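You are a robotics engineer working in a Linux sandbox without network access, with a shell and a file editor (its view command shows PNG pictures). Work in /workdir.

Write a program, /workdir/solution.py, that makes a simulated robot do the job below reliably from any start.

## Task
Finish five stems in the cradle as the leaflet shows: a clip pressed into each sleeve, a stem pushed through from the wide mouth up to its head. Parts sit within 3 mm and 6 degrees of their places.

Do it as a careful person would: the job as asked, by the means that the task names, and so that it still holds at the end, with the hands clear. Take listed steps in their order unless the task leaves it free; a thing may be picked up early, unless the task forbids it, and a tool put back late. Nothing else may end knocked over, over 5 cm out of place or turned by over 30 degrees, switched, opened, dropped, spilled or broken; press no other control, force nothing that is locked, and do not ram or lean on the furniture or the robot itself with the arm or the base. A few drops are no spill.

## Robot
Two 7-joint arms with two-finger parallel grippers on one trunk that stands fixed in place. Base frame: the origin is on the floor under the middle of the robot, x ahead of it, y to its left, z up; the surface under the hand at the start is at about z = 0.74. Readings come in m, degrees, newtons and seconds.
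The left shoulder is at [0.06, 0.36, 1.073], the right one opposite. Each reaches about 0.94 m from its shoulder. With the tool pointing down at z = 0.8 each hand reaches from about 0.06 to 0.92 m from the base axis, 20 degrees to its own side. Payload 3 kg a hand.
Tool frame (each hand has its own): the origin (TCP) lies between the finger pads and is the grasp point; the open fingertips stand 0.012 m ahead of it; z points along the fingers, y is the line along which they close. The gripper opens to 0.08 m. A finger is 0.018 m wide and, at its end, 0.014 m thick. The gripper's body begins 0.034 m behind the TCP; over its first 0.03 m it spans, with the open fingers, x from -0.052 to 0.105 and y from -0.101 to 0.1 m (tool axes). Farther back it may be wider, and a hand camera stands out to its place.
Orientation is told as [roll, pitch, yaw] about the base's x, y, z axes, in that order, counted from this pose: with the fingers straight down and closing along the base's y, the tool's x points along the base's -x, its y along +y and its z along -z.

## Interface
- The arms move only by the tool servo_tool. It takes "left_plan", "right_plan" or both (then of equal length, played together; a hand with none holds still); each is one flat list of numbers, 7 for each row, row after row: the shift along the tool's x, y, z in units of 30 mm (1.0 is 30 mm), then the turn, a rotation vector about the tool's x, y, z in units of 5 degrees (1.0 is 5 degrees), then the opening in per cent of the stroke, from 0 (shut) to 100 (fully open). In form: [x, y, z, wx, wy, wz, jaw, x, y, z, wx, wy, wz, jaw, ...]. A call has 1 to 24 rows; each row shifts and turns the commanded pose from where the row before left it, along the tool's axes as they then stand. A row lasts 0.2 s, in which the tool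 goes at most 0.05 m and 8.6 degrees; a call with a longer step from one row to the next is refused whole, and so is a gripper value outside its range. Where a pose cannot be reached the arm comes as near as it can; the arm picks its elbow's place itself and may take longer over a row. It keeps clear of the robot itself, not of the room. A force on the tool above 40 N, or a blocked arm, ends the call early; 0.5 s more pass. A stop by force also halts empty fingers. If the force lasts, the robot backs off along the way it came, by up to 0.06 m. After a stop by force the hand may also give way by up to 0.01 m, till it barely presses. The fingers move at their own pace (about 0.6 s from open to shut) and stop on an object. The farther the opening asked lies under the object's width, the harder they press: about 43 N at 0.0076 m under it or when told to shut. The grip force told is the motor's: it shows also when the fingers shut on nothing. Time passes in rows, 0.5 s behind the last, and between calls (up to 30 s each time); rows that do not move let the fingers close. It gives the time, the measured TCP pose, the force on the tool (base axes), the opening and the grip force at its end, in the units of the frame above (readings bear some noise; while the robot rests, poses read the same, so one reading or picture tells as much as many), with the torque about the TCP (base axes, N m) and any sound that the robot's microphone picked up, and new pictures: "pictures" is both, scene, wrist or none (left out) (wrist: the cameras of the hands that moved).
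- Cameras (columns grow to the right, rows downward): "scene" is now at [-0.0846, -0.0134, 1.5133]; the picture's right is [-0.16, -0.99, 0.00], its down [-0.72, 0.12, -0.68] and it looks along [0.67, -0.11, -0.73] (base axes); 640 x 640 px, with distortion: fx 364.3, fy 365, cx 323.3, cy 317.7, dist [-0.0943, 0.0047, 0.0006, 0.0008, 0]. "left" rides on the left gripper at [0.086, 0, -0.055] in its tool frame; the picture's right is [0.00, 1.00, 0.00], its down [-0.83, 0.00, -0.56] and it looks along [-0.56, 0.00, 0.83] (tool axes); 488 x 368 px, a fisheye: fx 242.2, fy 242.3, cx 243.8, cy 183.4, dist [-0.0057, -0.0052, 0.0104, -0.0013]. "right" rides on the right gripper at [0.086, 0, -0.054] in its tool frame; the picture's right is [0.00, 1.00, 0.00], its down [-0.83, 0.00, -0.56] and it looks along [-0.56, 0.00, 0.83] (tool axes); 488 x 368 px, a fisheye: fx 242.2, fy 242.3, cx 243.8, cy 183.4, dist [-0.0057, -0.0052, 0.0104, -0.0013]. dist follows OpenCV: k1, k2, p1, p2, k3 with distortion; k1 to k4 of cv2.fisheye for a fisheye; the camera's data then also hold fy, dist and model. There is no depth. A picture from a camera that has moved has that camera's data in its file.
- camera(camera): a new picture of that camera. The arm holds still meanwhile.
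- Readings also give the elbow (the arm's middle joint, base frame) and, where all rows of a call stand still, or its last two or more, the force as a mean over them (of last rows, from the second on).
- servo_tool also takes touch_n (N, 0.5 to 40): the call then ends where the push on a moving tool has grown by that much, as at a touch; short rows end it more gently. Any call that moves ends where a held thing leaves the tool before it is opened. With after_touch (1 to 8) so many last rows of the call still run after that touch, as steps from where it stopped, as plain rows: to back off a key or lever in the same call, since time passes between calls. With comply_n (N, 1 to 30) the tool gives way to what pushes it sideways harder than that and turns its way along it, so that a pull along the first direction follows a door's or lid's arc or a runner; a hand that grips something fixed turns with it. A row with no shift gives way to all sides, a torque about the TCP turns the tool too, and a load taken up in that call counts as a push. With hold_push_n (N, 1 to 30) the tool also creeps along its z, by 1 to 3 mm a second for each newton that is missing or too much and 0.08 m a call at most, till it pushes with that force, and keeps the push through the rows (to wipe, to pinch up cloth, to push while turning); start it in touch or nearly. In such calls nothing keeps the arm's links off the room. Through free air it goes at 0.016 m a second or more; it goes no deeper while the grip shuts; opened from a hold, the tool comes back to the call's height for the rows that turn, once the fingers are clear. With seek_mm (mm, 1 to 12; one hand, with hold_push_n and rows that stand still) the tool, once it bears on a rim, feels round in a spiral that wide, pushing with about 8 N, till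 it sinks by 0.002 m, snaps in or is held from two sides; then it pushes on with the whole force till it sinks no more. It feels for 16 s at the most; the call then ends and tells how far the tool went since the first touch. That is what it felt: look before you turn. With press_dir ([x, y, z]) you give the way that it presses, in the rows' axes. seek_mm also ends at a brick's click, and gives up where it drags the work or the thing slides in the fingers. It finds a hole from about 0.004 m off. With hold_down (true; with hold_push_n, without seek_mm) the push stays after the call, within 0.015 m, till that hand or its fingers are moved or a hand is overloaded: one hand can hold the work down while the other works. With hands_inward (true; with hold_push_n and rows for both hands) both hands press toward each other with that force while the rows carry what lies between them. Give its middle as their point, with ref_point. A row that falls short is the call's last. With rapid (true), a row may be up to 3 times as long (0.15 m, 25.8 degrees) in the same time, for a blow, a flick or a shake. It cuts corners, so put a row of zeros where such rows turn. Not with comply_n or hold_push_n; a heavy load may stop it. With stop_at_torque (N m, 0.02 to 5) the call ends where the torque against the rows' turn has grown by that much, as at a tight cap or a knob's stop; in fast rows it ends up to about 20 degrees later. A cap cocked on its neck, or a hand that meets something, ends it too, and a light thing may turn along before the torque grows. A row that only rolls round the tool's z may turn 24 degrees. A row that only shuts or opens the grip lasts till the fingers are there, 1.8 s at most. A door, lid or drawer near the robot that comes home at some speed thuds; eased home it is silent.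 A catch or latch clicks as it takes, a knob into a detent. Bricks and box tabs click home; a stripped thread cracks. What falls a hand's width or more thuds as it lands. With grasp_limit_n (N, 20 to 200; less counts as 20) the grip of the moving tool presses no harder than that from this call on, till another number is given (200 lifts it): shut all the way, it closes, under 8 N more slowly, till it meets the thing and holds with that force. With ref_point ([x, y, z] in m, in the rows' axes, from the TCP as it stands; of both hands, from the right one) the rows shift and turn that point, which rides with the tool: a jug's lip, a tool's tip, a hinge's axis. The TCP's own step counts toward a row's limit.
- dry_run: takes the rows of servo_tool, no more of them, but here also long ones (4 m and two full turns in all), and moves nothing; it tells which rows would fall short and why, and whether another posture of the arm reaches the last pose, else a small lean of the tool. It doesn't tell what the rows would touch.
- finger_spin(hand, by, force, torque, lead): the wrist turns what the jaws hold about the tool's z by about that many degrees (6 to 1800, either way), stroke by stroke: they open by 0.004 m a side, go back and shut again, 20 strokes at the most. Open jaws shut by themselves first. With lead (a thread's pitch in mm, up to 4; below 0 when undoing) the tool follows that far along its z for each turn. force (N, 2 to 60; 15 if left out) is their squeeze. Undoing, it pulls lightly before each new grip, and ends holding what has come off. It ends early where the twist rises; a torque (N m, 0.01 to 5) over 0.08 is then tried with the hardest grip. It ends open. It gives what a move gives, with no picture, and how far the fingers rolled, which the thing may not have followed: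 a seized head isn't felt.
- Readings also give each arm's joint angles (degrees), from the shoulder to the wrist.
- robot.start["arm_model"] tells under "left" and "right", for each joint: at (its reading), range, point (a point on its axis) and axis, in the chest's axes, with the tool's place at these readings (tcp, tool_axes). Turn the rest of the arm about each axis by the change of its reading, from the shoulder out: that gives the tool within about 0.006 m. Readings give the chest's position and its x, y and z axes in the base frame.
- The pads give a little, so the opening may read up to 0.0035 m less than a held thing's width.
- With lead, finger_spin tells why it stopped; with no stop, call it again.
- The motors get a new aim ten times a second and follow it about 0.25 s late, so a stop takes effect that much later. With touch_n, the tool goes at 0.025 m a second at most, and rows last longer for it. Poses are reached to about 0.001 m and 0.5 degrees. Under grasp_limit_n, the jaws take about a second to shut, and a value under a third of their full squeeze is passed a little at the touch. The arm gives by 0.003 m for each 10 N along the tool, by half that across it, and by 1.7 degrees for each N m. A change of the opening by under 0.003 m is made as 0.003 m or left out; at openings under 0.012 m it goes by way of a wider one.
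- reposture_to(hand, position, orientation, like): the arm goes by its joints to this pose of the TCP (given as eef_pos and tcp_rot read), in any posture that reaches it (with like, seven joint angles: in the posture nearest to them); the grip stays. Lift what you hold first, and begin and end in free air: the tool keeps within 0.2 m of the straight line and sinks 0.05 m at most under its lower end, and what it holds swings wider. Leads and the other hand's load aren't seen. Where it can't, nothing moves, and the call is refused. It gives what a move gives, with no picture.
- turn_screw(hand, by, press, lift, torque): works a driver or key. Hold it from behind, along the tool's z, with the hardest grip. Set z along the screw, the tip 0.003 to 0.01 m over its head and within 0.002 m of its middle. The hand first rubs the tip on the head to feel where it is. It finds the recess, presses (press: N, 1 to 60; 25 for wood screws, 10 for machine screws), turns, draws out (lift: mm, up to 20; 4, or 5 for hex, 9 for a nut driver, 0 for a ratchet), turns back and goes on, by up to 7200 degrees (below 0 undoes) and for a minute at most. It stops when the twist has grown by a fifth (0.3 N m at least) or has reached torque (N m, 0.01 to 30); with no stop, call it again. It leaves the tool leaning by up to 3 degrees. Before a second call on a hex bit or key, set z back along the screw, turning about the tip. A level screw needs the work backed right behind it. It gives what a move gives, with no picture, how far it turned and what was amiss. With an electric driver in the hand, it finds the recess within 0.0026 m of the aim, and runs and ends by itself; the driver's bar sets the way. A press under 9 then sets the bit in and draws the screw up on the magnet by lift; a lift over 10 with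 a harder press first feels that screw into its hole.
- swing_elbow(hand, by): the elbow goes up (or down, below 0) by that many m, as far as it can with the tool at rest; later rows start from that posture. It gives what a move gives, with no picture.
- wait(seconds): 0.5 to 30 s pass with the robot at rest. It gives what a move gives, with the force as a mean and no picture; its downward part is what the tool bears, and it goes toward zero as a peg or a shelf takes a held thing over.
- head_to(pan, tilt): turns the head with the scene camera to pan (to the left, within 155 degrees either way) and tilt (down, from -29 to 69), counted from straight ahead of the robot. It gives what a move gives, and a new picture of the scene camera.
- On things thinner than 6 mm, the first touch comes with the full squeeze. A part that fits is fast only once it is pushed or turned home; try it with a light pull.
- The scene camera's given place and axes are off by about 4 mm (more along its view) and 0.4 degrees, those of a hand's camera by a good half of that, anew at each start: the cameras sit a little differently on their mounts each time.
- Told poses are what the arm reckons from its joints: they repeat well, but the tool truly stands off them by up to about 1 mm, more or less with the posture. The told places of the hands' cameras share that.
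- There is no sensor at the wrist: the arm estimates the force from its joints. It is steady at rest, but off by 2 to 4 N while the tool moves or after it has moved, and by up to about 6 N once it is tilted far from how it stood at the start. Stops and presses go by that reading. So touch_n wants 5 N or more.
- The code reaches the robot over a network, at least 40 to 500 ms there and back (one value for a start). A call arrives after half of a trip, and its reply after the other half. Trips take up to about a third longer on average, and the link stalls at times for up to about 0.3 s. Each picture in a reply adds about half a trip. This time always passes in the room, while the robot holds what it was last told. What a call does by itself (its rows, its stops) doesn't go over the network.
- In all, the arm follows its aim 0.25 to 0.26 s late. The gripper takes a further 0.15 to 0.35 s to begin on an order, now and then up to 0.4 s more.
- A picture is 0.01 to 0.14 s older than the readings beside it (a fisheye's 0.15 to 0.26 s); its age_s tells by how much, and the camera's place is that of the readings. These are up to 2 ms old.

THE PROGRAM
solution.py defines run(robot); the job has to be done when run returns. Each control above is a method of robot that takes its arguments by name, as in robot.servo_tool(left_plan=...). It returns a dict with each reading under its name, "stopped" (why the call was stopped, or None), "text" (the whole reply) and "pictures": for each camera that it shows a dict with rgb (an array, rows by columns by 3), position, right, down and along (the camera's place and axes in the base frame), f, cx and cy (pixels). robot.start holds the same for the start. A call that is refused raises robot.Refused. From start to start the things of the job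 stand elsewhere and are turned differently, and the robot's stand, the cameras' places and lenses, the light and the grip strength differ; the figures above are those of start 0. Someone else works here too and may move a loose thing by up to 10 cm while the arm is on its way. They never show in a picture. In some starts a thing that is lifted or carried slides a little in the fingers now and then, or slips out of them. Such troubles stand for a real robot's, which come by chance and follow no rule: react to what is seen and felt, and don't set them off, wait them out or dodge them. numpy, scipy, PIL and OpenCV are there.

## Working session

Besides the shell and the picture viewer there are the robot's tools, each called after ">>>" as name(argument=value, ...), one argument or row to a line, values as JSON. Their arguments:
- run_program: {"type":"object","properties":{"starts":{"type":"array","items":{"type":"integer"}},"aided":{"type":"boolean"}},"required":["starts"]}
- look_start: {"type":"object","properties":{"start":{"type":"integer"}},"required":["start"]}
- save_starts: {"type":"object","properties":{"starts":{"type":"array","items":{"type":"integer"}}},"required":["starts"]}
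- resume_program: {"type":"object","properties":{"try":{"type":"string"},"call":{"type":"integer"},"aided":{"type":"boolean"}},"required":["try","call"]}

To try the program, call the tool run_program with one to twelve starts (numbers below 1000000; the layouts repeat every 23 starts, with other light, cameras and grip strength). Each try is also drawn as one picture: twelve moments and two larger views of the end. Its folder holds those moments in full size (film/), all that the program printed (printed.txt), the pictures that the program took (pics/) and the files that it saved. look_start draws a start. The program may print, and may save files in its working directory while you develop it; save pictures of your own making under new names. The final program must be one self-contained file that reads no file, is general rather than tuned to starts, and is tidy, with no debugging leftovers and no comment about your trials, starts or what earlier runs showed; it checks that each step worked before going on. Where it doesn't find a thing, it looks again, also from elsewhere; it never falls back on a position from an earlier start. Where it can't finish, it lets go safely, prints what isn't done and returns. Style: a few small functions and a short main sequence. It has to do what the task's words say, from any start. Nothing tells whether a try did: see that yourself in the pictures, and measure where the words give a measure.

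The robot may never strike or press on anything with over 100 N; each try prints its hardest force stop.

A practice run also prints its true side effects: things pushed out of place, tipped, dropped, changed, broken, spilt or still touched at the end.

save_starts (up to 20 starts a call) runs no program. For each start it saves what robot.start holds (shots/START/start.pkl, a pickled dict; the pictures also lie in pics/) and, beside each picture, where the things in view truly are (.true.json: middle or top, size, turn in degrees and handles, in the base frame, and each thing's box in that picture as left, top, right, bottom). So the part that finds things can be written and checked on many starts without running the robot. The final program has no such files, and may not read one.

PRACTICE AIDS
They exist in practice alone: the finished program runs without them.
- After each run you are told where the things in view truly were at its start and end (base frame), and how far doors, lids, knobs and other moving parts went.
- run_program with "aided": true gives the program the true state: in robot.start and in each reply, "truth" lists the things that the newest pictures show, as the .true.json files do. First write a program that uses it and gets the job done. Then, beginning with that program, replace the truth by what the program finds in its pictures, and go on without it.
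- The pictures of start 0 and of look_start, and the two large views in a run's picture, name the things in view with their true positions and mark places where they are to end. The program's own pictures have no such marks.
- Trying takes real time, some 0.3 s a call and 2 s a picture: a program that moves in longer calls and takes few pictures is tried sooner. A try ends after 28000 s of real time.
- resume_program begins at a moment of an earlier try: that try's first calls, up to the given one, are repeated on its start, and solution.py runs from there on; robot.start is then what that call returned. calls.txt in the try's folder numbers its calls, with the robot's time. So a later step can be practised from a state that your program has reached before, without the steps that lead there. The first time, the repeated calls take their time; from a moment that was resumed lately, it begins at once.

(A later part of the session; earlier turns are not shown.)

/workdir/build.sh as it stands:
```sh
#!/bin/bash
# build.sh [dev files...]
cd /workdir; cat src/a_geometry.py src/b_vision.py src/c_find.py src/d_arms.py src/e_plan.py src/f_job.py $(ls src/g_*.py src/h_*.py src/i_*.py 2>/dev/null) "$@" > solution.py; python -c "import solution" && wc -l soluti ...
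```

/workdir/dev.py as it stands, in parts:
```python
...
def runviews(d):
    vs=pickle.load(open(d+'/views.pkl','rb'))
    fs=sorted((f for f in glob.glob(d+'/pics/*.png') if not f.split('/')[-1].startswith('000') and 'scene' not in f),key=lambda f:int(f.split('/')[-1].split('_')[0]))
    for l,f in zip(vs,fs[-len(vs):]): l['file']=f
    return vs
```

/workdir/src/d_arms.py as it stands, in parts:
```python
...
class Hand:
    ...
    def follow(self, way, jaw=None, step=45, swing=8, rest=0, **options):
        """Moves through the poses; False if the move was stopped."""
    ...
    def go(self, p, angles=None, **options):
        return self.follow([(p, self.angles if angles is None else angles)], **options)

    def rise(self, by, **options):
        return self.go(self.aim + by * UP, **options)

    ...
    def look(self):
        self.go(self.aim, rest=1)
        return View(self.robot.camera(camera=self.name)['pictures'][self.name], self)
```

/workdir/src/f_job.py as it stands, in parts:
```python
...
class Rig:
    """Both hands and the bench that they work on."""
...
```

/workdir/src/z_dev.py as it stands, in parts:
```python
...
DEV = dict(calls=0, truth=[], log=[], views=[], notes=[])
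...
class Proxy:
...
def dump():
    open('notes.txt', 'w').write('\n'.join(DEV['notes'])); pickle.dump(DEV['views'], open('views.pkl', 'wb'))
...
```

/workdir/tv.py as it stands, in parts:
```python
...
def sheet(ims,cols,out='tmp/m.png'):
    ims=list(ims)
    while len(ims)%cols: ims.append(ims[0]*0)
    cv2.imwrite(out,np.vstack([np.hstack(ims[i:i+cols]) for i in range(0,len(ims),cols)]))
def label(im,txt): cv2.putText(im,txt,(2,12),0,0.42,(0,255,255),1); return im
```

>>> resume_program(
  try="030_start14",
  call=467,
  aided=true,
)

```text
start 14: the program ran to its end; ended at 1349 s after 339 calls; force stops 0; side effects: none; picture: runs/037_start14/film.png
truly, at the start (base frame, m): bare sleeve middle [0.636, 0.308, 0.748], turned -83.0 degrees; bare stem middle [0.797, -0.199, 0.755], turned -2.0 degrees; bare sleeve middle [0.802, 0.303, 0.748], turned -13.0 degrees; bare stem middle [0.794, -0.234, 0.755], turned -4.0 degrees; bare sleeve middle [0.776, 0.23, 0.748], turned -167.0 degrees; bare stem middle [0.791, -0.27, 0.755], turned -5.0 degrees; bare sleeve middle [0.562, 0.282, 0.748], turned 43.0 degrees; bare stem middle [0.787, -0.306, 0.755], turned -6.0 degrees; bare sleeve middle [0.874, 0.226, 0.748], turned -143.0 degrees; bare stem middle [0.784, -0.341, 0.755], turned -8.0 degrees; tied white cord middle [0.633, -0.199, 0.745]; tied white cord middle [0.629, -0.231, 0.745]; tied white cord middle [0.625, -0.266, 0.745]; tied white cord middle [0.621, -0.301, 0.744]; tied white cord middle [0.617, -0.333, 0.744]; clip bar middle [0.597, 0.033, 0.746], turned -90.0 degrees
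truly, at the end (base frame, m): bare sleeve middle [0.725, -0.017, 0.776], turned 90.0 degrees; bare stem middle [0.859, 0.035, 0.774], turned 91.0 degrees; bare sleeve middle [0.77, -0.016, 0.776], turned 90.0 degrees; bare stem middle [0.815, 0.035, 0.774], turned 90.0 degrees; bare sleeve middle [0.68, -0.017, 0.776], turned 90.0 degrees; bare stem middle [0.769, 0.034, 0.774], turned 91.0 degrees; bare sleeve middle [0.815, -0.016, 0.776], turned 90.0 degrees; bare stem middle [0.79, -0.305, 0.755], turned 4.0 degrees; bare sleeve middle [0.86, -0.017, 0.776], turned 91.0 degrees; bare stem middle [0.798, -0.323, 0.758], turned -12.0 degrees; roller clip middle [0.68, -0.015, 0.784], turned 91.0 degrees; roller clip middle [0.725, -0.015, 0.784], turned 90.0 degrees; roller clip middle [0.86, -0.015, 0.784], turned 91.0 degrees; roller clip middle [0.77, -0.014, 0.784], turned 90.0 degrees; roller clip middle [0.815, -0.014, 0.784], turned 92.0 degrees; flat brown box right lid wing middle [0.615, 0.55, 0.741], turned to 0.0 degrees (shut 90.0, open 0.0)
truly, parts that move: flat brown box right lid wing turns from 90 (shut) to 0 (open) degrees: 0 at the start, 0 to 0 on the way, 0 at the end; white tip turns from 0 (shut) to 90 (open) degrees: 8 at the start, -45.4 to 43 on the way, -7.4 at the end; flat brown box lid flap turns from 90 (shut) to 0 (open) degrees: 0 at the start, 0 to 0 on the way, 0 at the end
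Not finished: no stem could be taken. Not in place: 2 stem(s).
[806] ## real 530
```

```bash
cd /workdir && grep "##" runs/037*/notes.txt | cut -c1-300
```

```text
[474] ## triangulate [ 695.8 -193.4  754.5] 0s
[474] ## choose_stem n4 mid [ 797.6 -197.4  755. ] -2.3 s0.55 rolled 0 true [ 797 -199  755] y-2 t0 | [ 794 -234  755] y-4 t0 | [ 791 -270  755] y-5 t0 | [ 787 -306  755] y-6 t0 | [ 784 -341  755] y-8 t0 10s
[480] ## take True gap 10.8 7s
[480] ## fetch_stem 5.9 [ 90.2 -20.  -12. ] short -0 18s
[485] ## swing_stem True 13s
[492] ## triangulate [863.3 -90.1 777.5] 0s
[492] ## sight_tip [862.2 -89.1 776.5] [869.3 -68.8 778.1] felt [859.8 -90.7 776. ] head [ 860.3 -293.7  775.2] true [ 888. -317.  755.] bend 8.0 ax [0.0, 0.0, 1.0] | [ 861. -192.  776.] y89.0 t12 z[0.77, 0.782] | [860. -18. 776.] y90.0 t0 z[0.767, 0.784] bend -19 13s
[497] ## steady [864.7  -3.9 802.3] [-209.8   40.    -8. ] 6s
[519] ## feed True [38.6 -0.2  0.3] 29s
[519] ## enter True 36s
[521] ## thread head [-116.5   -0.2    0.3] 61s
[525] ## push_on head [ 0.4 -0.3  0.6] 9s
[531] ## sight_head short 1.2 flat True mid [858.9  35.7 775.5] 90.9 s0.55 true [859.  35. 774.] y91.0 t0 z[0.77, 0.778] sleeve [860. -17. 776.] y91.0 t0 z[0.767, 0.784] 4s
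[531] ## insert_stem done 106s
[537] ## triangulate [ 692.5 -225.4  754. ] 0s
[537] ## choose_stem n3 mid [ 794.  -233.1  755. ] -4.3 s0.64 rolled 0 true [859  35 774] y91 t0 | [ 794 -234  755] y-4 t0 | [ 791 -270  755] y-5 t0 | [ 788 -305  755] y5 t135 | [ 784 -341  755] y-8 t0 8s
[544] ## take True gap 10.9 9s
[544] ## fetch_stem 1.9 [ 90.4 -20.    0. ] short -0 17s
[549] ## swing_stem True 15s
[556] ## triangulate [818.9 -92.5 776.2] 0s
[556] ## sight_tip [818.4 -92.9 775.8] [836.  -79.8 775.8] felt [815.3 -92.7 775.6] head [ 817.6 -295.7  775.6] true none | [ 818. -194.  775.] y90.0 t0 z[0.771, 0.78] | [815. -18. 776.] y90.0 t0 z[0.767, 0.784] bend -53 14s
[562] ## steady [825.6 -20.7 802.7] [-89.6 -15.   16. ] 8s
[568] ## feed True [38.6  1.7  0.7] 12s
[568] ## enter True 23s
[570] ## thread head [-114.7    1.7    0.7] 51s
[572] ## push_on head [ 0.9 -0.7 -0.8] 8s
[578] ## sight_head short -0.7 flat True mid [815.   37.2 775.5] 90.8 s0.59 true [815.  35. 774.] y90.0 t0 z[0.77, 0.778] sleeve [815. -16. 776.] y90.0 t0 z[0.767, 0.784] 4s
[578] ## insert_stem done 97s
[585] ## triangulate [ 700.6 -261.2  754.9] 0s
[585] ## choose_stem n3 mid [ 791.7 -269.4  755. ] -5.2 s0.62 rolled 0 true [859  35 774] y91 t0 | [815  35 774] y90 t0 | [ 791 -270  755] y-5 t0 | [ 788 -305  755] y5 t135 | [ 784 -341  755] y-8 t0 8s
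[593] ## take True gap 10.8 12s
[593] ## fetch_stem 0.8 [ 90.2 -26.    0. ] short -0 20s
[597] ## swing_stem True 13s
[604] ## triangulate [774.  -94.2 763.9] 0s
[604] ## sight_tip [773.3 -95.2 763.9] [789.8 -78.  763.9] felt [770.7 -93.2 774.5] head [ 771.2 -296.2  775.6] true none | [ 772. -195.  769.] y89.0 t3 z[0.759, 0.779] | [770. -17. 776.] y90.0 t0 z[0.767, 0.784] bend -44 13s
[610] ## steady [770.1 -21.3 800.8] [-89.8 -15.    0. ] 9s
[640] ## feed True [40.3  0.1 -0.9] 44s
[640] ## enter True 56s
[643] ## thread head [-111.6    0.1   -0.9] 92s
[645] ## push_on head [ 3.3  0.2 -1.1] 8s
[651] ## sight_head short 1.3 flat True mid [768.8  35.5 775.5] 90.8 s0.48 true [769.  34. 774.] y91.0 t0 z[0.77, 0.778] sleeve [770. -16. 776.] y90.0 t0 z[0.767, 0.784] 4s
[651] ## insert_stem done 139s
[658] ## triangulate [ 699.9 -306.6  764. ] 0s
[658] ## choose_stem n1 mid [ 798.8 -325.   764. ] -10.5 s0.57 rolled 1 true [859  35 774] y91 t0 | [815  35 774] y90 t0 | [769  34 774] y91 t0 | [ 789 -307  755] y5 t135 | [ 798 -325  758] y-10 t42 9s
[666] ## drag  7s
[666] ## roll_stem 1 7s
[673] ## triangulate [ 709.4 -308.2  763.8] 0s
[673] ## choose_stem n2 mid [ 798.8 -324.2  763.8] -10.2 s0.59 rolled 1 true [859  35 774] y91 t0 | [815  35 774] y90 t0 | [769  34 774] y91 t0 | [ 789 -307  755] y5 t135 | [ 798 -325  758] y-10 t42 9s
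[683] ## drag  9s
[683] ## roll_stem 1 9s
[690] ## triangulate [ 709.5 -308.1  763.9] 0s
[690] ## choose_stem n1 mid [ 798.9 -324.1  763.9] -10.1 s0.59 rolled 1 true [859  35 774] y91 t0 | [815  35 774] y90 t0 | [769  34 774] y91 t0 | [ 789 -307  755] y5 t135 | [ 798 -325  758] y-10 t42 8s
[699] ## drag  8s
[699] ## roll_stem 1 8s
[706] ## triangulate [ 709.7 -309.   763.1] 0s
[706] ## choose_stem n2 mid [ 798.5 -324.5  763.1] -9.9 s0.57 rolled 1 true [859  35 774] y91 t0 | [815  35 774] y90 t0 | [769  34 774] y91 t0 | [ 789 -307  755] y5 t135 | [ 798 -325  758] y-10 t42 9s
[716] ## drag  11s
[716] ## roll_stem 1 11s
[723] ## triangulate [ 709.  -307.9  756.2] 0s
[723] ## choose_stem n2 mid [ 799.4 -302.7  755. ] 3.3 s0.53 rolled 1 true [859  35 774] y91 t0 | [815  35 774] y90 t0 | [769  34 774] y91 t0 | [ 790 -305  755] y4 t135 | [ 798 -323  758] y-12 t43 9s
[723] ## roll_stem 1 0s
[730] ## triangulate [ 710.6 -304.   763.7] 0s
[730] ## choose_stem n1 mid [ 799.  -322.1  763.7] -11.6 s0.50 rolled 1 true [859  35 774] y91 t0 | [815  35 774] y90 t0 | [769  34 774] y91 t0 | [ 790 -305  755] y4 t135 | [ 798 -323  758] y-12 t43 8s
[740] ## drag  9s
[740] ## roll_stem 1 9s
[743] ## choose_stem n0 NONE true [859  35 774] y91 t0 | [815  35 774] y90 t0 | [769  34 774] y91 t0 | [ 790 -305  755] y4 t135 | [ 798 -323  758] y-12 t43 3s
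[777] ## triangulate [ 707.2 -308.1  756.1] 0s
[777] ## choose_stem n2 mid [ 800.7 -302.8  755. ] 3.2 s0.49 rolled 1 true [859  35 774] y91 t0 | [815  35 774] y90 t0 | [769  34 774] y91 t0 | [ 790 -305  755] y4 t135 | [ 798 -323  758] y-12 t43 14s
[777] ## roll_stem 1 0s
[784] ## triangulate [ 708.1 -308.5  755.6] 0s
[784] ## choose_stem n2 mid [ 800.2 -303.2  755. ] 3.3 s0.47 rolled 1 true [859  35 774] y91 t0 | [815  35 774] y90 t0 | [769  34 774] y91 t0 | [ 790 -305  755] y4 t135 | [ 798 -323  758] y-12 t43 8s
[784] ## roll_stem 1 0s
[791] ## triangulate [ 700.7 -301.4  764.9] 0s
[791] ## choose_stem n1 mid [ 799.4 -320.9  764.9] -11.1 s0.56 rolled 1 true [859  35 774] y91 t0 | [815  35 774] y90 t0 | [769  34 774] y91 t0 | [ 790 -305  755] y4 t135 | [ 798 -323  758] y-12 t43 8s
[798] ## drag  7s
[798] ## roll_stem 1 7s
[801] ## choose_stem n0 NONE true [859  35 774] y91 t0 | [815  35 774] y90 t0 | [769  34 774] y91 t0 | [ 790 -305  755] y4 t135 | [ 798 -323  758] y-12 t43 4s
[806] ## END bare sleeve [860 -17 776] y91 t0 | [815 -16 776] y90 t0 | [770 -16 776] y90 t0 | [725 -17 776] y90 t0 | [680 -17 776] y90 t0
[806] ## END roller clip [860 -15 784] y91 t0 | [815 -14 784] y92 t0 | [770 -14 784] y90 t0 | [725 -15 784] y90 t0 | [680 -15 784] y91 t0
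[806] ## END bare stem [859  35 774] y91 t0 | [815  35 774] y90 t0 | [ 798 -323  758] y-12 t43 | [ 790 -305  755] y4 t135 | [769  34 774] y91 t0
[806] ## real 530
```

View /workdir/runs/037_start14/film.png

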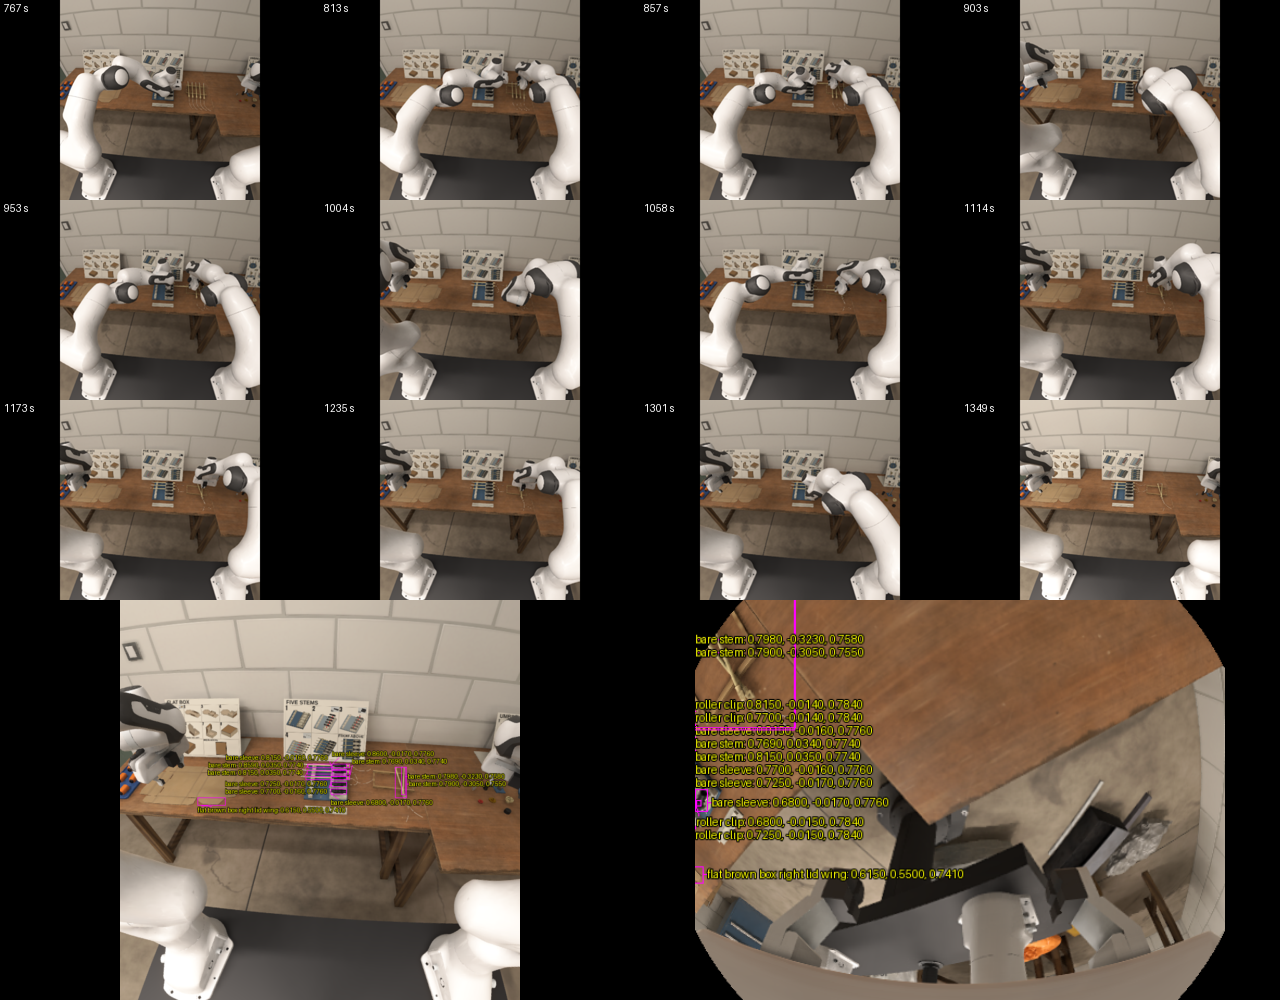

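```bash
cd /workdir && cat t27.py; cat dev.py | head -40; grep -v "##" runs/037*/notes.txt | sed -n '1,62p' | cut -c1-190; ls runs/037*/pics | head -40
```

```text
from tv import *
import sys
for d in sys.argv[1:]:
    vs=pickle.load(open(f'runs/{d}/views.pkl','rb')); prev=None; print(d)
    for l in vs:
        cur=sorted([(tuple(np.round(np.array(t['centre'])*1000).astype(int).tolist()),int(t['yaw']),t['tilt']) for t in l['truth'] if t['name']=='bare stem' and t['centre'][2]<0.762],key=lambda t:-t[0][1])
        if cur and cur!=prev: print('  ',l['call'],l['hand'][0],cur); prev=cur
import pickle,glob,json,numpy as np,cv2,os
def rundir(s): return f'runs/018_start{s}' if s<12 else f'runs/019_start{s}'
def loadpic(f):
    c=json.load(open(f.replace('.png','.json'))); c['rgb']=cv2.imread(f)[...,::-1].copy(); return c
def survey(s):
    log=pickle.load(open(rundir(s)+'/log.pkl','rb'))
    fs=sorted(f for f in glob.glob(rundir(s)+'/pics/*.png') if not f.split('/')[-1].startswith('000'))
    for l,f in zip(log,fs): l['file']=f; l['pic']=loadpic(f)
    return log
def things(s):
    out={}
    for l in pickle.load(open(rundir(s)+'/log.pkl','rb')):
        for t in l['truth']:
            if 'centre' in t and 'yaw' in t: out[(t['name'],)+tuple(np.round(t['centre'],2) if t['name']!='roller clip' else t['centre'])]=t
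    return list(out.values())
OFF=[0,50,150,100,0,100,100,50,0,100,0,100,0,100,50,150,100,100,100,100,150,100,150]
def runviews(d):
    vs=pickle.load(open(d+'/views.pkl','rb'))
    fs=sorted((f for f in glob.glob(d+'/pics/*.png') if not f.split('/')[-1].startswith('000') and 'scene' not in f),key=lambda f:int(f.split('/')[-1].split('_')[0]))
    for l,f in zip(vs,fs[-len(vs):]): l['file']=f
    return vs
[468] l 20 [ 477.4  539.9 1018.2] [   0.1   -0.1 -146.7] F [ 1.4  0.  -2.7] gap 23.5 J [ -55  -14   31  140    9   52 -177]   
[469] r 14 [ 705.8 -235.9  873.9] [  0.3  19.8 150.1] F [-0.2  0.1  0.3] gap 80.0 J [  35   31  -24  114   -6   23 -129]   
[470] r 2 [ 705.9 -236.3  873.8] [  0.2  19.8 150.1] F [0.2 0.3 0.4] gap 80.0 J [  35   31  -24  114   -6   23 -129]   
[472] r 10 [ 698.8 -225.9  834.6] [  0.1   0.  105. ] F [ 0. -1.  1.] gap 80.0 J [  29   38  -19  103   17   42 -104]   
[473] r 2 [ 698.9 -225.9  834.8] [  0.1   0.  105.1] F [-0.1 -0.7  1.1] gap 80.0 J [  29   38  -19  103   17   42 -104]   
[475] r 17 [ 693.2 -192.6  816.2] [ -0.2 -19.9  -2. ] F [-0.7 -0.2  0. ] gap 17.3 J [ 52  44 -34 113  48  16 -14]   
[476] r 2 [ 694.3 -192.7  816.2] [ -0.2 -19.9  -1.9] F [-1.3 -0.1 -0.4] gap 17.3 J [ 52  44 -34 112  48  17 -14]   
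[477] r 1 [ 694.3 -193.   772.9] [ -0.2 -19.9  -1.9] F [-0.5  0.6  1.3] gap 17.3 J [ 48  49 -29 110  53  13 -17] {'touch_n': 6}  
[478] r 1 [ 693.9 -193.4  763.8] [ -0.2 -20.   -2. ] F [-0.2  0.4  1.3] gap 17.3 J [ 47  50 -28 109  53  13 -18] {'touch_n': 6}  
[479] r 1 [ 693.9 -193.5  763.6] [ -0.2 -19.9  -2. ] F [-0.3  0.5  1.1] gap 10.8 J [ 47  50 -28 109  53  13 -18] {'grasp_limit_n': 30}  
[480] r 3 [ 693.6 -193.8  788.6] [ -0.2 -19.9  -2. ] F [ 1.1  0.5 -0.6] gap 10.8 J [ 50  47 -31 111  51  14 -16]   
[481] r 24 [ 713.2 -444.8  914. ] [ -9.3 -19.9  67.4] F [0.  0.  1.3] gap 10.8 J [  18   29  -30  110   51   41 -111]   
[482] r 18 [ 858.3 -295.5  794.3] [-12.6 -19.7  94.4] F [ 0.5 -1.   2.3] gap 10.8 J [  12   65  -18   62   48   50 -116]   
[483] r 1 [ 858.4 -296.1  793.8] [-12.6 -19.7  94.4] F [ 0.9 -0.7  2.6] gap 10.8 J [  12   65  -18   62   48   50 -116] {'touch_n': 6}  
[484] r 2 [ 858.5 -295.9  792.8] [-12.6 -19.7  94.4] F [0.  0.3 1.9] gap 10.8 J [  12   65  -18   62   48   50 -116]   
[485] r 1 [ 858.5 -296.   783.6] [-12.6 -19.7  94.4] F [ 0.6 -1.1  1.6] gap 10.8 J [  12   66  -17   61   48   49 -117] {'touch_n': 6}  
[486] l 23 [799.1 -79.3 829.6] [  0.2  19.9 165.4] F [ 0.2 -0.3 -0.8] gap 80.0 J [  19   78   34   39  -46   52 -149]   
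[487] l 2 [799.8 -78.2 830.2] [  0.2  20.1 165.5] F [ 1.6 -2.2 -0.7] gap 80.0 J [  18   78   34   40  -46   51 -149]   
[489] l 8 [731.2 -95.8 816.3] [   0.1   50.1 -179.6] F [-0.7 -2.3 -1.6] gap 80.0 J [ 33  58   3  75 -87  28 -71]   
[490] l 1 [731.7 -95.5 809.6] [   0.    50.1 -179.7] F [-0.9 -3.2 -1.4] gap 80.0 J [ 33  59   3  75 -87  28 -71] {'touch_n': 8}  
[491] l 2 [731.6 -95.5 809.6] [   0.1   50.1 -179.7] F [-0.9 -2.9 -1.5] gap 80.0 J [ 33  59   3  75 -87  28 -71]   
[493] l 8 [864.2  -3.2 823.8] [-10.3  39.5 143.8] F [-0.7 -1.9 -0.9] gap 0.0 J [   8   77   30   50  -60   21 -158]   
[494] l 1 [863.7  -3.  813.1] [-10.3  39.5 143.9] F [-1.  -1.1  0.2] gap 0.0 J [   8   79   29   49  -60   21 -158] {'touch_n': 6}  
[495] l 2 [864.7  -3.9 813.1] [-10.3  39.5 143.8] F [ 3.1 -0.9 -1.1] gap 0.0 J [   8   79   30   48  -59   21 -158]   
[496] l 1 [864.9  -3.7 804.1] [-10.3  39.5 143.8] F [ 0.6 -1.7  0.3] gap 0.0 J [   9   81   29   46  -59   21 -159] {'touch_n': 6}  
[497] l 3 [864.7  -3.9 802.3] [-10.3  39.6 143.9] F [ 0.4 -0.4  2.5] gap 0.0 J [   9   81   29   46  -59   21 -159]   
[498] r 3 [ 848.9 -285.3  781.1] [-12.7 -19.2  95.5] F [ 1.4 -1.1  1.1] gap 10.8 J [  14   65  -19   65   50   48 -119]   
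[499] r 2 [ 848.7 -285.7  782.1] [-12.7 -19.2  95.5] F [ 0.4 -1.5  0.7] gap 10.8 J [  14   65  -19   65   50   48 -119]   
[500] r 14 [ 858.  -264.4  783.7] [-12.7 -19.2  95.5] F [ 0.3 -0.9  0.6] gap 10.8 J [  15   67  -19   61   49   49 -115] {'touch_n': 7}  
[501] r 2 [ 858.8 -263.6  783.8] [-12.7 -19.2  95.5] F [-0.4 -1.8  1.1] gap 10.8 J [  15   67  -19   60   49   49 -115]   
[502] r 24 [ 859.4 -255.1  784.1] [-12.7 -19.1  95.5] F [-0.7 -1.8 -0.5] gap 10.8 J [  16   67  -18   60   48   49 -114] {'touch_n': 7} stopped in row 8 (right hand): the force on the tool c
[503] r 1 [ 858.7 -258.5  783.9] [-12.7 -19.2  95.5] F [1.4 0.6 1.2] gap 10.8 J [  15   67  -18   60   48   49 -115]   
[504] r 2 [ 858.5 -259.5  782.9] [-12.7 -19.2  95.4] F [0.1 0.9 1.2] gap 10.8 J [  15   67  -18   60   48   49 -115]   
[505] r 24 [ 858.3 -255.1  783. ] [-12.7 -19.2  95.4] F [-0.3 -1.9  1.4] gap 10.8 J [  16   67  -18   60   48   49 -114] {'touch_n': 7} stopped in row 6 (right hand): the force on the tool c
[506] r 1 [ 858.4 -258.4  782.8] [-12.7 -19.2  95.4] F [0.3 0.1 0.5] gap 10.8 J [  15   67  -18   60   48   49 -115]   
[507] r 2 [ 858.5 -258.3  785.2] [-12.7 -19.2  95.5] F [ 0.  -0.1  0.5] gap 10.8 J [  15   67  -18   61   48   49 -114]   
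[508] r 2 [ 858.4 -259.6  785.1] [-12.7 -19.2  95.5] F [ 0.1 -0.4  1.2] gap 10.8 J [  15   67  -18   61   48   49 -115]   
[509] r 2 [ 858.4 -259.6  785.1] [-12.7 -19.2  95.5] F [ 0.  -0.4  1.1] gap 10.8 J [  15   67  -18   61   48   49 -115]   
[510] r 2 [ 858.4 -258.6  786.2] [-12.7 -19.1  95.4] F [ 0.5 -0.3  1.1] gap 10.8 J [  15   67  -18   61   48   49 -114]   
[511] r 2 [ 858.4 -259.5  785. ] [-12.7 -19.2  95.5] F [-0.5 -0.9  1.8] gap 10.8 J [  15   67  -18   61   48   49 -115]   
[512] r 24 [ 858.6 -255.1  785.7] [-12.7 -19.1  95.4] F [ 0.2 -1.3 -0.2] gap 10.8 J [  15   67  -18   60   48   49 -114] {'touch_n': 7} stopped in row 6 (right hand): the force on the tool c
[513] r 1 [ 858.9 -258.6  785.4] [-12.7 -19.2  95.5] F [0.6 0.4 0.1] gap 10.8 J [  15   67  -18   60   48   49 -114]   
[514] r 2 [ 857.1 -259.4  783.7] [-12.7 -19.2  95.3] F [ 0.9 -0.6  2.2] gap 10.8 J [  15   66  -18   61   48   48 -115]   
[515] r 24 [ 856.8 -255.2  783.8] [-12.7 -19.2  95.3] F [ 0.8 -1.1  0.3] gap 10.8 J [  15   66  -17   61   48   48 -114] {'touch_n': 7} stopped in row 6 (right hand): the force on the tool c
[516] r 2 [ 857.5 -258.7  783.6] [-12.7 -19.2  95.4] F [-0.1  0.   1.2] gap 10.8 J [  15   66  -17   61   48   48 -114]   
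[517] r 2 [ 860.  -259.2  783.9] [-12.7 -19.2  95.5] F [-0.2 -0.2  0.3] gap 10.8 J [  15   67  -17   60   47   49 -114]   
[518] r 24 [ 859.1 -207.9  784.1] [-12.7 -19.2  95.3] F [ 1.  -1.7  1.2] gap 10.8 J [  18   68  -17   58   46   48 -109] {'touch_n': 7}  
[519] r 11 [ 858.5 -185.   784.2] [-12.7 -19.2  95.4] F [ 0.3 -2.1  1. ] gap 10.8 J [  19   69  -16   57   45   47 -107] {'touch_n': 7}  
[520] l 2 [864.4  -2.9 822.8] [-10.3  39.5 143.8] F [-0.3  0.4 -2.1] gap 0.0 J [   8   77   29   50  -59   21 -158]   
[521] l 22 [ 477.3  539.8 1022.1] [   0.3    0.1 -146.4] F [ 3.5  1.4 -1. ] gap 0.0 J [ -48  -14   24  140    7   52 -175]   
[522] r 3 [857.6 -82.5 783.4] [-12.7 -19.2  95.5] F [-0.8 -2.   1.4] gap 10.8 J [ 24  78 -16  41  40  50 -94] {'touch_n': 7}  
[523] r 2 [858.7 -82.3 784.2] [-12.7 -19.2  95.5] F [-0.5 -1.9  0.2] gap 10.8 J [ 23  78 -16  40  40  50 -94]   
[524] r 2 [857.8 -82.2 784.3] [-12.7 -19.2  95.5] F [0.1 0.  0.5] gap 10.8 J [ 24  78 -16  41  40  50 -94]   
[525] r 9 [858.1 -68.1 784.5] [-12.6 -19.   95.4] F [-0.8 -6.   1.8] gap 10.8 J [ 24  81 -16  34  39  52 -91] {'touch_n': 7}  
[526] r 1 [858.2 -68.1 784.6] [-12.7 -19.2  95.5] F [-0.4 -0.1 -0.4] gap 16.8 J [ 23  81 -16  34  39  52 -91]   
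[527] r 4 [852.6 -73.4 807.5] [-12.7 -19.2  95.5] F [ 0.4 -0.3  0.3] gap 16.8 J [ 25  73 -16  47  40  49 -94]   
[528] r 13 [804.1 -20.7 816.4] [  0.2  19.9 150. ] F [-0.8  0.8  0.8] gap 79.7 J [  44   70  -30   55   13   49 -123]   
[529] r 1 [804.2 -20.7 815.3] [  0.1  19.9 150. ] F [-0.3 -0.1  0.6] gap 79.7 J [  43   70  -30   55   13   49 -123] {'touch_n': 8}  
[530] r 2 [804.3 -20.7 815.5] [  0.1  19.9 150. ] F [-0.5  0.   0.7] gap 79.7 J [  43   70  -30   55   13   49 -123]   
[532] r 10 [ 703.7 -236.1  875. ] [  0.1  19.9 149.9] F [ 0.3 -0.2 -0.9] gap 79.7 J [  47   35  -35  115   11   23 -140]   
[533] r 2 [ 703.8 -235.6  874.9] [  0.1  19.9 150. ] F [ 0.6 -0.4 -0.6] gap 79.7 J [  47   35  -35  114   11   23 -140]   
[535] r 12 [ 713.3 -257.9  835.8] [ 0.1  0.  90.1] F [0.4 0.1 1.2] gap 79.7 J [  40   44  -35  100   33   47 -101]   
523_right.json
523_right.png
526_right.json
526_right.png
541_left.json
541_left.png
545_left.json
545_left.png
585_right.json
585_right.png
588_right.json
588_right.png
591_right.json
591_right.png
607_left.json
607_left.png
611_left.json
611_left.png
634_right.json
634_right.png
637_right.json
637_right.png
641_right.json
641_right.png
657_left.json
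657_left.png
661_left.json
661_left.png
709_right.json
709_right.png
713_right.json
713_right.png
717_right.json
717_right.png
728_right.json
728_right.png
732_right.json
732_right.png
745_right.json
745_right.png
```

```bash
cd /workdir && python t27.py 037_start14 | cut -c1-220 | head -12; python - <<'EOF'
from tv import *
d='runs/037_start14/pics/'
ims=[cv2.resize(cv2.imread(d+f+'.png'),None,fx=1.6,fy=1.6,interpolation=cv2.INTER_CUBIC) for f in ('523_right','588_right','637_right','713_right')]
sheet(ims,2)
EOF
```

```text
037_start14
   471 r [((797, -199, 755), -2, 0), ((794, -234, 755), -4, 0), ((791, -270, 755), -5, 0), ((787, -306, 755), -6, 0), ((784, -341, 755), -8, 0)]
   488 l [((794, -234, 755), -4, 0), ((791, -270, 755), -5, 0), ((787, -306, 755), -6, 0), ((784, -341, 755), -8, 0)]
   531 r [((794, -234, 755), -4, 0), ((791, -270, 755), -5, 0), ((788, -305, 755), 5, 135), ((784, -341, 755), -8, 0)]
   552 l [((791, -270, 755), -5, 0), ((788, -305, 755), 5, 135), ((784, -341, 755), -8, 0)]
   600 l [((789, -307, 755), 5, 135), ((798, -325, 758), -10, 45)]
   651 r [((789, -307, 755), 5, 135), ((798, -325, 758), -10, 42)]
   719 r [((790, -305, 755), 4, 135), ((798, -323, 758), -12, 43)]
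```

View /workdir/tmp/m.png

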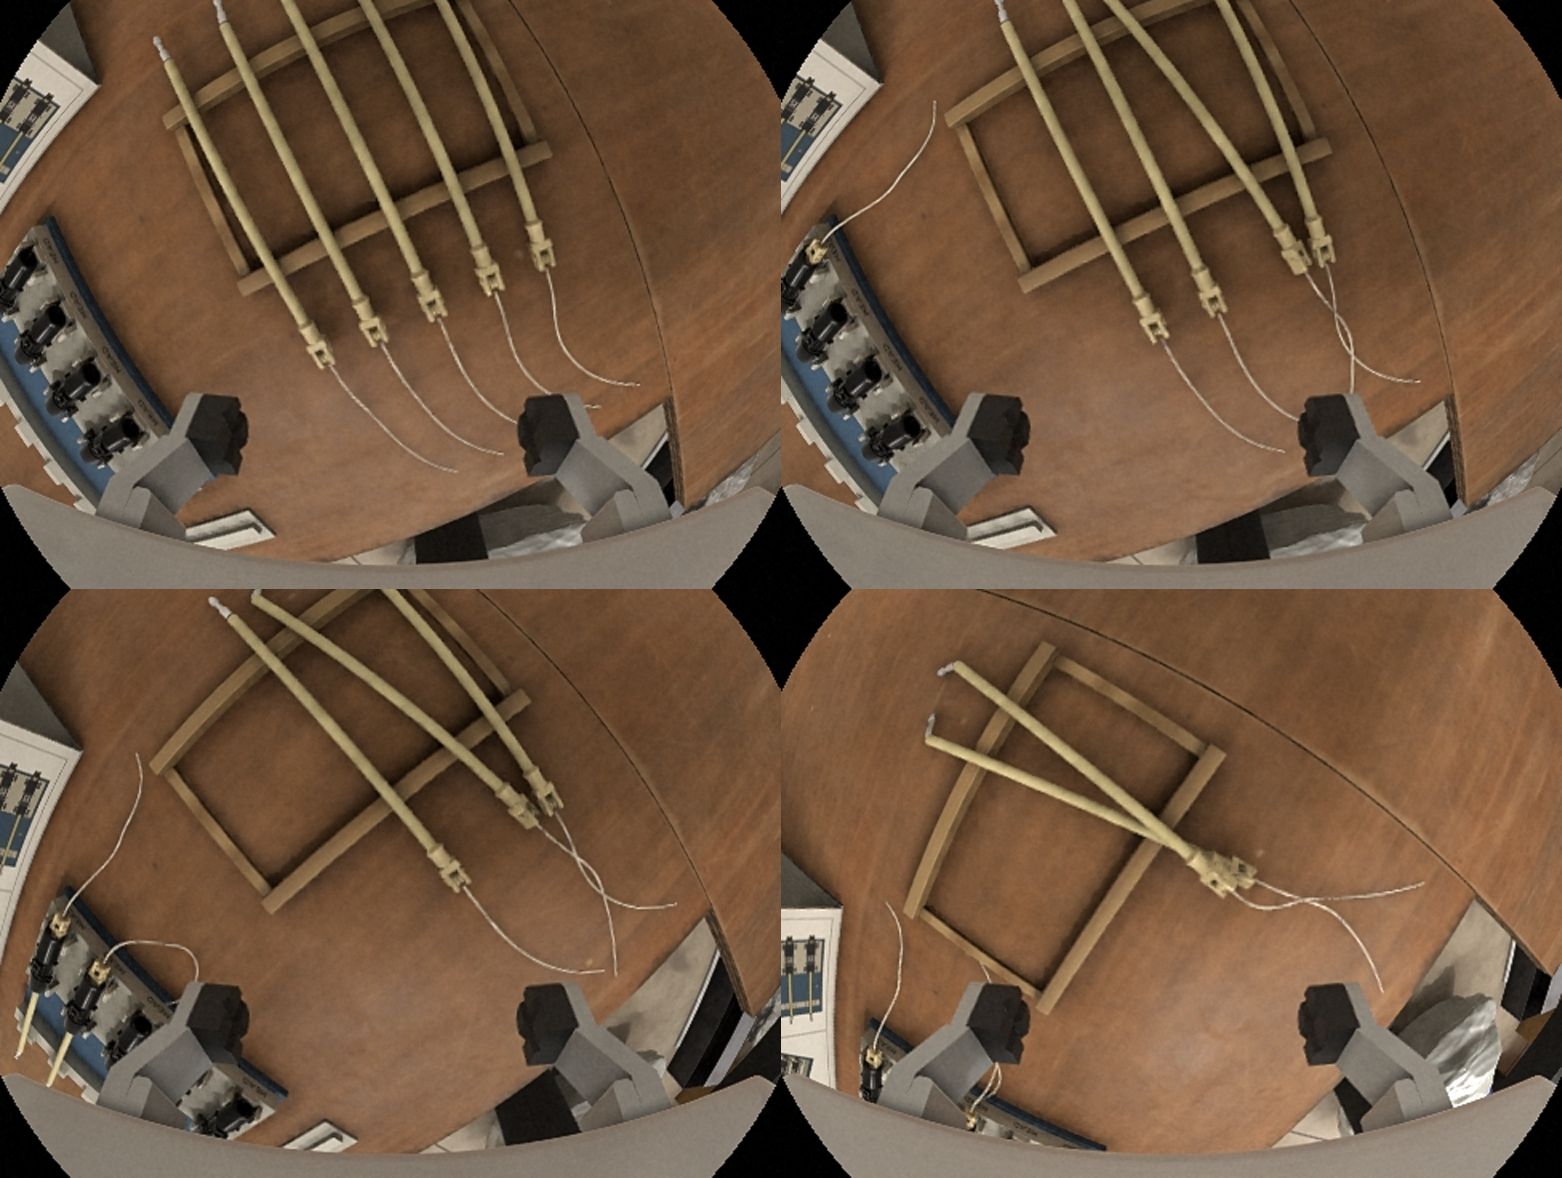

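```bash
cd /workdir && cat > tmp/x_cord.py <<'EOF'

def run(robot):
    robot = Proxy(robot)
    rig = Rig(robot); hand = rig.right
    hand.jaw = 0
    seen = {}
    def snap(tag):
        hand.look()
        cur = sorted([(tuple(np.round(np.array(t['centre'])*1000).astype(int).tolist()), int(t['yaw']), t['tilt']) for t in DEV['truth'] if t['name']=='bare stem'], key=lambda t:-t[0][1])
        print(tag, len(DEV['views']), hand.p.round(), cur)
    hand.rise(130, step=25)
    hand.follow([(np.array([700., -300, 915]), np.array([60., -20, 0])), (np.array([620., -300, 915]), np.array([0., -20, 0])), (np.array([720., -170, 915]), np.array([-80., -20, 0]))], step=25, swing=5)
    for step in (5, 25, 2.2):
        for x in (815, 770, 730):
            hand.go(np.array([x, -100., 915]), step=30)
            hand.go(np.array([x, -110., 880]), step=30)
            hand.go(np.array([x, -170., 782]), step=15)
            for y in (-250, -310, -370, -470):
                hand.go(np.array([x, y, 782.]), step=step)
                snap(f'step {step} x {x}')
            hand.rise(133, step=30)
    dump()
EOF
./build.sh src/z_dev.py tmp/cp.py tmp/x_cord.py; grep -n "" runs/037*/calls.txt | sed -n '484,488p' | cut -c1-150
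```

```text
1600 solution.py
484:484 805.9 s servo_tool
485:485 806.8 s servo_tool
486:486 813.1 s servo_tool
487:487 814.1 s servo_tool
488:488 814.2 s camera
```

>>> resume_program(
  try="037_start14",
  call=485,
  aided=true,
)

```text
start 14: the program ran to its end; ended at 1092 s after 159 calls; force stops 0; side effects: th stem1 is still touched; picture: runs/038_start14/film.png
truly, at the start (base frame, m): bare sleeve middle [0.636, 0.308, 0.748], turned -83.0 degrees; bare stem middle [0.797, -0.199, 0.755], turned -2.0 degrees; bare sleeve middle [0.802, 0.303, 0.748], turned -13.0 degrees; bare stem middle [0.794, -0.234, 0.755], turned -4.0 degrees; bare sleeve middle [0.776, 0.23, 0.748], turned -167.0 degrees; bare stem middle [0.791, -0.27, 0.755], turned -5.0 degrees; bare sleeve middle [0.562, 0.282, 0.748], turned 43.0 degrees; bare stem middle [0.787, -0.306, 0.755], turned -6.0 degrees; bare sleeve middle [0.874, 0.226, 0.748], turned -143.0 degrees; bare stem middle [0.784, -0.341, 0.755], turned -8.0 degrees; tied white cord middle [0.633, -0.199, 0.745]; tied white cord middle [0.629, -0.231, 0.745]; tied white cord middle [0.625, -0.266, 0.745]; tied white cord middle [0.621, -0.301, 0.744]; tied white cord middle [0.617, -0.333, 0.744]; clip bar middle [0.597, 0.033, 0.746], turned -90.0 degrees
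truly, at the end (base frame, m): bare sleeve middle [0.725, -0.017, 0.776], turned 90.0 degrees; bare stem middle [0.738, -0.57, 0.911], turned -80.0 degrees; bare sleeve middle [0.77, -0.017, 0.776], turned 90.0 degrees; bare stem middle [0.794, -0.234, 0.755], turned -4.0 degrees; bare sleeve middle [0.68, -0.017, 0.776], turned 90.0 degrees; bare stem middle [0.791, -0.27, 0.755], turned -5.0 degrees; bare sleeve middle [0.815, -0.018, 0.776], turned 90.0 degrees; bare stem middle [0.787, -0.306, 0.755], turned -6.0 degrees; bare sleeve middle [0.86, -0.018, 0.776], turned 90.0 degrees; bare stem middle [0.775, -0.434, 0.744], turned 21.0 degrees; roller clip middle [0.68, -0.015, 0.784], turned 91.0 degrees; roller clip middle [0.725, -0.015, 0.784], turned 90.0 degrees; roller clip middle [0.86, -0.016, 0.784], turned 91.0 degrees; roller clip middle [0.77, -0.015, 0.784], turned 90.0 degrees; roller clip middle [0.815, -0.016, 0.784], turned 92.0 degrees; tied white cord middle [0.709, -0.426, 0.878]
truly, parts that move: flat brown box right lid wing turns from 90 (shut) to 0 (open) degrees: 0 at the start, 0 to 0 on the way, 0 at the end
46, -413, 768), -80, 3)]
step 25 x 730 23 [ 728. -371.  783.] [((794, -234, 755), -4, 0), ((791, -270, 755), -5, 0), ((787, -306, 755), -6, 0), ((783, -366, 752), -7, 90), ((746, -473, 768), -80, 3)]
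step 25 x 730 24 [ 727. -472.  784.] [((794, -234, 755), -4, 0), ((791, -270, 755), -5, 0), ((787, -306, 755), -6, 0), ((775, -434, 744), 21, 180), ((745, -573, 769), -80, 3)]
step 2.2 x 815 25 [ 814. -250.  782.] [((794, -234, 755), -4, 0), ((791, -270, 755), -5, 0), ((787, -306, 755), -6, 0), ((832, -352, 767), -80, 3), ((775, -434, 744), 21, 180)]
step 2.2 x 815 26 [ 813. -311.  783.] [((794, -234, 755), -4, 0), ((791, -270, 755), -5, 0), ((787, -306, 755), -6, 0), ((831, -412, 769), -80, 3), ((775, -434, 744), 21, 180)]
step 2.2 x 815 27 [ 813. -371.  784.] [((794, -234, 755), -4, 0), ((791, -270, 755), -5, 0), ((787, -306, 755), -6, 0), ((775, -434, 744), 21, 180), ((831, -472, 769), -80, 3)]
step 2.2 x 815 28 [ 811. -470.  785.] [((794, -234, 755), -4, 0), ((791, -270, 755), -5, 0), ((787, -306, 755), -6, 0), ((775, -434, 744), 21, 180), ((829, -571, 770), -80, 3)]
step 2.2 x 770 29 [ 765. -250.  786.] [((794, -234, 755), -4, 0), ((791, -270, 755), -5, 0), ((787, -306, 755), -6, 0), ((783, -351, 771), -80, 3), ((775, -434, 744), 21, 180)]
step 2.2 x 770 30 [ 764. -310.  786.] [((794, -234, 755), -4, 0), ((791, -270, 755), -5, 0), ((787, -306, 755), -6, 0), ((783, -411, 771), -80, 3), ((775, -434, 744), 21, 180)]
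step 2.2 x 770 31 [ 764. -370.  788.] [((794, -234, 755), -4, 0), ((791, -270, 755), -5, 0), ((787, -306, 755), -6, 0), ((775, -434, 744), 21, 180), ((782, -471, 772), -80, 3)]
step 2.2 x 770 32 [ 762. -469.  789.] [((794, -234, 755), -4, 0), ((791, -270, 755), -5, 0), ((787, -306, 755), -6, 0), ((775, -434, 744), 21, 180), ((780, -571, 774), -80, 3)]
step 2.2 x 730 33 [ 722. -249.  790.] [((794, -234, 755), -4, 0), ((791, -270, 755), -5, 0), ((787, -306, 755), -6, 0), ((740, -350, 775), -80, 3), ((775, -434, 744), 21, 180)]
step 2.2 x 730 34 [ 721. -310.  791.] [((794, -234, 755), -4, 0), ((791, -270, 755), -5, 0), ((787, -306, 755), -6, 0), ((739, -411, 777), -80, 3), ((775, -434, 744), 21, 180)]
step 2.2 x 730 35 [ 721. -369.  792.] [((794, -234, 755), -4, 0), ((791, -270, 755), -5, 0), ((787, -306, 755), -6, 0), ((775, -434, 744), 21, 180), ((739, -471, 777), -80, 3)]
step 2.2 x 730 36 [ 719. -469.  793.] [((794, -234, 755), -4, 0), ((791, -270, 755), -5, 0), ((787, -306, 755), -6, 0), ((775, -434, 744), 21, 180), ((738, -570, 778), -80, 3)]
```

```bash
cd /workdir && head -24 runs/038*/printed.txt | cut -c1-200; python - <<'EOF'
from tv import *
vs=runviews('runs/038_start14')
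ims=[label(cv2.imread(l['file']),str(i+1)) for i,l in enumerate(vs)]
sheet([ims[i-1] for i in (1,2,3,4,9,10,11,12,21,22,23,24)],4)
EOF
```

```text
step 5 x 815 1 [ 814. -251.  781.] [((794, -234, 755), -4, 0), ((791, -270, 755), -5, 0), ((787, -306, 755), -6, 0), ((784, -341, 755), -8, 0), ((832, -352, 768), -80, 2)]
step 5 x 815 2 [ 814. -310.  781.] [((794, -234, 755), -4, 0), ((791, -270, 755), -5, 0), ((787, -306, 755), -6, 0), ((784, -341, 755), -8, 0), ((832, -412, 768), -80, 2)]
step 5 x 815 3 [ 813. -370.  781.] [((794, -234, 755), -4, 0), ((791, -270, 755), -5, 0), ((787, -306, 755), -6, 0), ((784, -341, 755), -8, 0), ((832, -471, 768), -80, 2)]
step 5 x 815 4 [ 813. -470.  780.] [((794, -234, 755), -4, 0), ((791, -270, 755), -5, 0), ((787, -306, 755), -6, 0), ((784, -341, 755), -8, 0), ((831, -571, 767), -80, 3)]
step 5 x 770 5 [ 769. -248.  780.] [((794, -234, 755), -4, 0), ((791, -270, 755), -5, 0), ((787, -306, 755), -6, 0), ((784, -341, 755), -8, 0), ((788, -350, 767), -79, 2)]
step 5 x 770 6 [ 769. -308.  780.] [((794, -234, 755), -4, 0), ((791, -270, 755), -5, 0), ((787, -306, 755), -6, 0), ((784, -341, 755), -8, 0), ((788, -410, 766), -79, 2)]
step 5 x 770 7 [ 769. -368.  779.] [((794, -234, 755), -4, 0), ((791, -270, 755), -5, 0), ((787, -306, 755), -6, 0), ((784, -341, 755), -8, 0), ((787, -470, 766), -79, 2)]
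step 5 x 770 8 [ 768. -468.  779.] [((794, -234, 755), -4, 0), ((791, -270, 755), -5, 0), ((787, -306, 755), -6, 0), ((784, -341, 755), -8, 0), ((787, -570, 766), -80, 2)]
step 5 x 730 9 [ 728. -247.  779.] [((794, -234, 755), -4, 0), ((791, -270, 755), -5, 0), ((787, -306, 755), -6, 0), ((747, -349, 764), -80, 3), ((783, -366, 752), -7, 90)]
step 5 x 730 10 [ 729. -307.  779.] [((794, -234, 755), -4, 0), ((791, -270, 755), -5, 0), ((787, -306, 755), -6, 0), ((783, -366, 752), -7, 90), ((747, -408, 764), -80, 3)]
step 5 x 730 11 [ 728. -367.  778.] [((794, -234, 755), -4, 0), ((791, -270, 755), -5, 0), ((787, -306, 755), -6, 0), ((783, -366, 752), -7, 90), ((746, -468, 764), -80, 3)]
step 5 x 730 12 [ 727. -466.  779.] [((794, -234, 755), -4, 0), ((791, -270, 755), -5, 0), ((787, -306, 755), -6, 0), ((783, -366, 752), -7, 90), ((745, -568, 764), -80, 3)]
step 25 x 815 13 [ 814. -252.  783.] [((794, -234, 755), -4, 0), ((791, -270, 755), -5, 0), ((787, -306, 755), -6, 0), ((832, -353, 769), -80, 3), ((783, -366, 752), -7, 90)]
step 25 x 815 14 [ 814. -312.  783.] [((794, -234, 755), -4, 0), ((791, -270, 755), -5, 0), ((787, -306, 755), -6, 0), ((783, -366, 752), -7, 90), ((832, -413, 769), -80, 3)]
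step 25 x 815 15 [ 813. -372.  784.] [((794, -234, 755), -4, 0), ((791, -270, 755), -5, 0), ((787, -306, 755), -6, 0), ((783, -366, 752), -7, 90), ((832, -473, 769), -80, 3)]
step 25 x 815 16 [ 814. -472.  784.] [((794, -234, 755), -4, 0), ((791, -270, 755), -5, 0), ((787, -306, 755), -6, 0), ((783, -366, 752), -7, 90), ((832, -573, 770), -80, 3)]
step 25 x 770 17 [ 769. -252.  783.] [((794, -234, 755), -4, 0), ((791, -270, 755), -5, 0), ((787, -306, 755), -6, 0), ((787, -353, 768), -80, 3), ((783, -366, 752), -7, 90)]
step 25 x 770 18 [ 769. -312.  783.] [((794, -234, 755), -4, 0), ((791, -270, 755), -5, 0), ((787, -306, 755), -6, 0), ((783, -366, 752), -7, 90), ((787, -413, 768), -80, 3)]
step 25 x 770 19 [ 768. -372.  784.] [((794, -234, 755), -4, 0), ((791, -270, 755), -5, 0), ((787, -306, 755), -6, 0), ((783, -366, 752), -7, 90), ((786, -473, 769), -80, 3)]
step 25 x 770 20 [ 769. -472.  784.] [((794, -234, 755), -4, 0), ((791, -270, 755), -5, 0), ((787, -306, 755), -6, 0), ((783, -366, 752), -7, 90), ((787, -573, 769), -80, 3)]
step 25 x 730 21 [ 728. -252.  783.] [((794, -234, 755), -4, 0), ((791, -270, 755), -5, 0), ((787, -306, 755), -6, 0), ((746, -353, 768), -80, 3), ((783, -366, 752), -7, 90)]
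step 25 x 730 22 [ 728. -312.  783.] [((794, -234, 755), -4, 0), ((791, -270, 755), -5, 0), ((787, -306, 755), -6, 0), ((783, -366, 752), -7, 90), ((746, -413, 768), -80, 3)]
step 25 x 730 23 [ 728. -371.  783.] [((794, -234, 755), -4, 0), ((791, -270, 755), -5, 0), ((787, -306, 755), -6, 0), ((783, -366, 752), -7, 90), ((746, -473, 768), -80, 3)]
step 25 x 730 24 [ 727. -472.  784.] [((794, -234, 755), -4, 0), ((791, -270, 755), -5, 0), ((787, -306, 755), -6, 0), ((775, -434, 744), 21, 180), ((745, -573, 769), -80, 3)]
```

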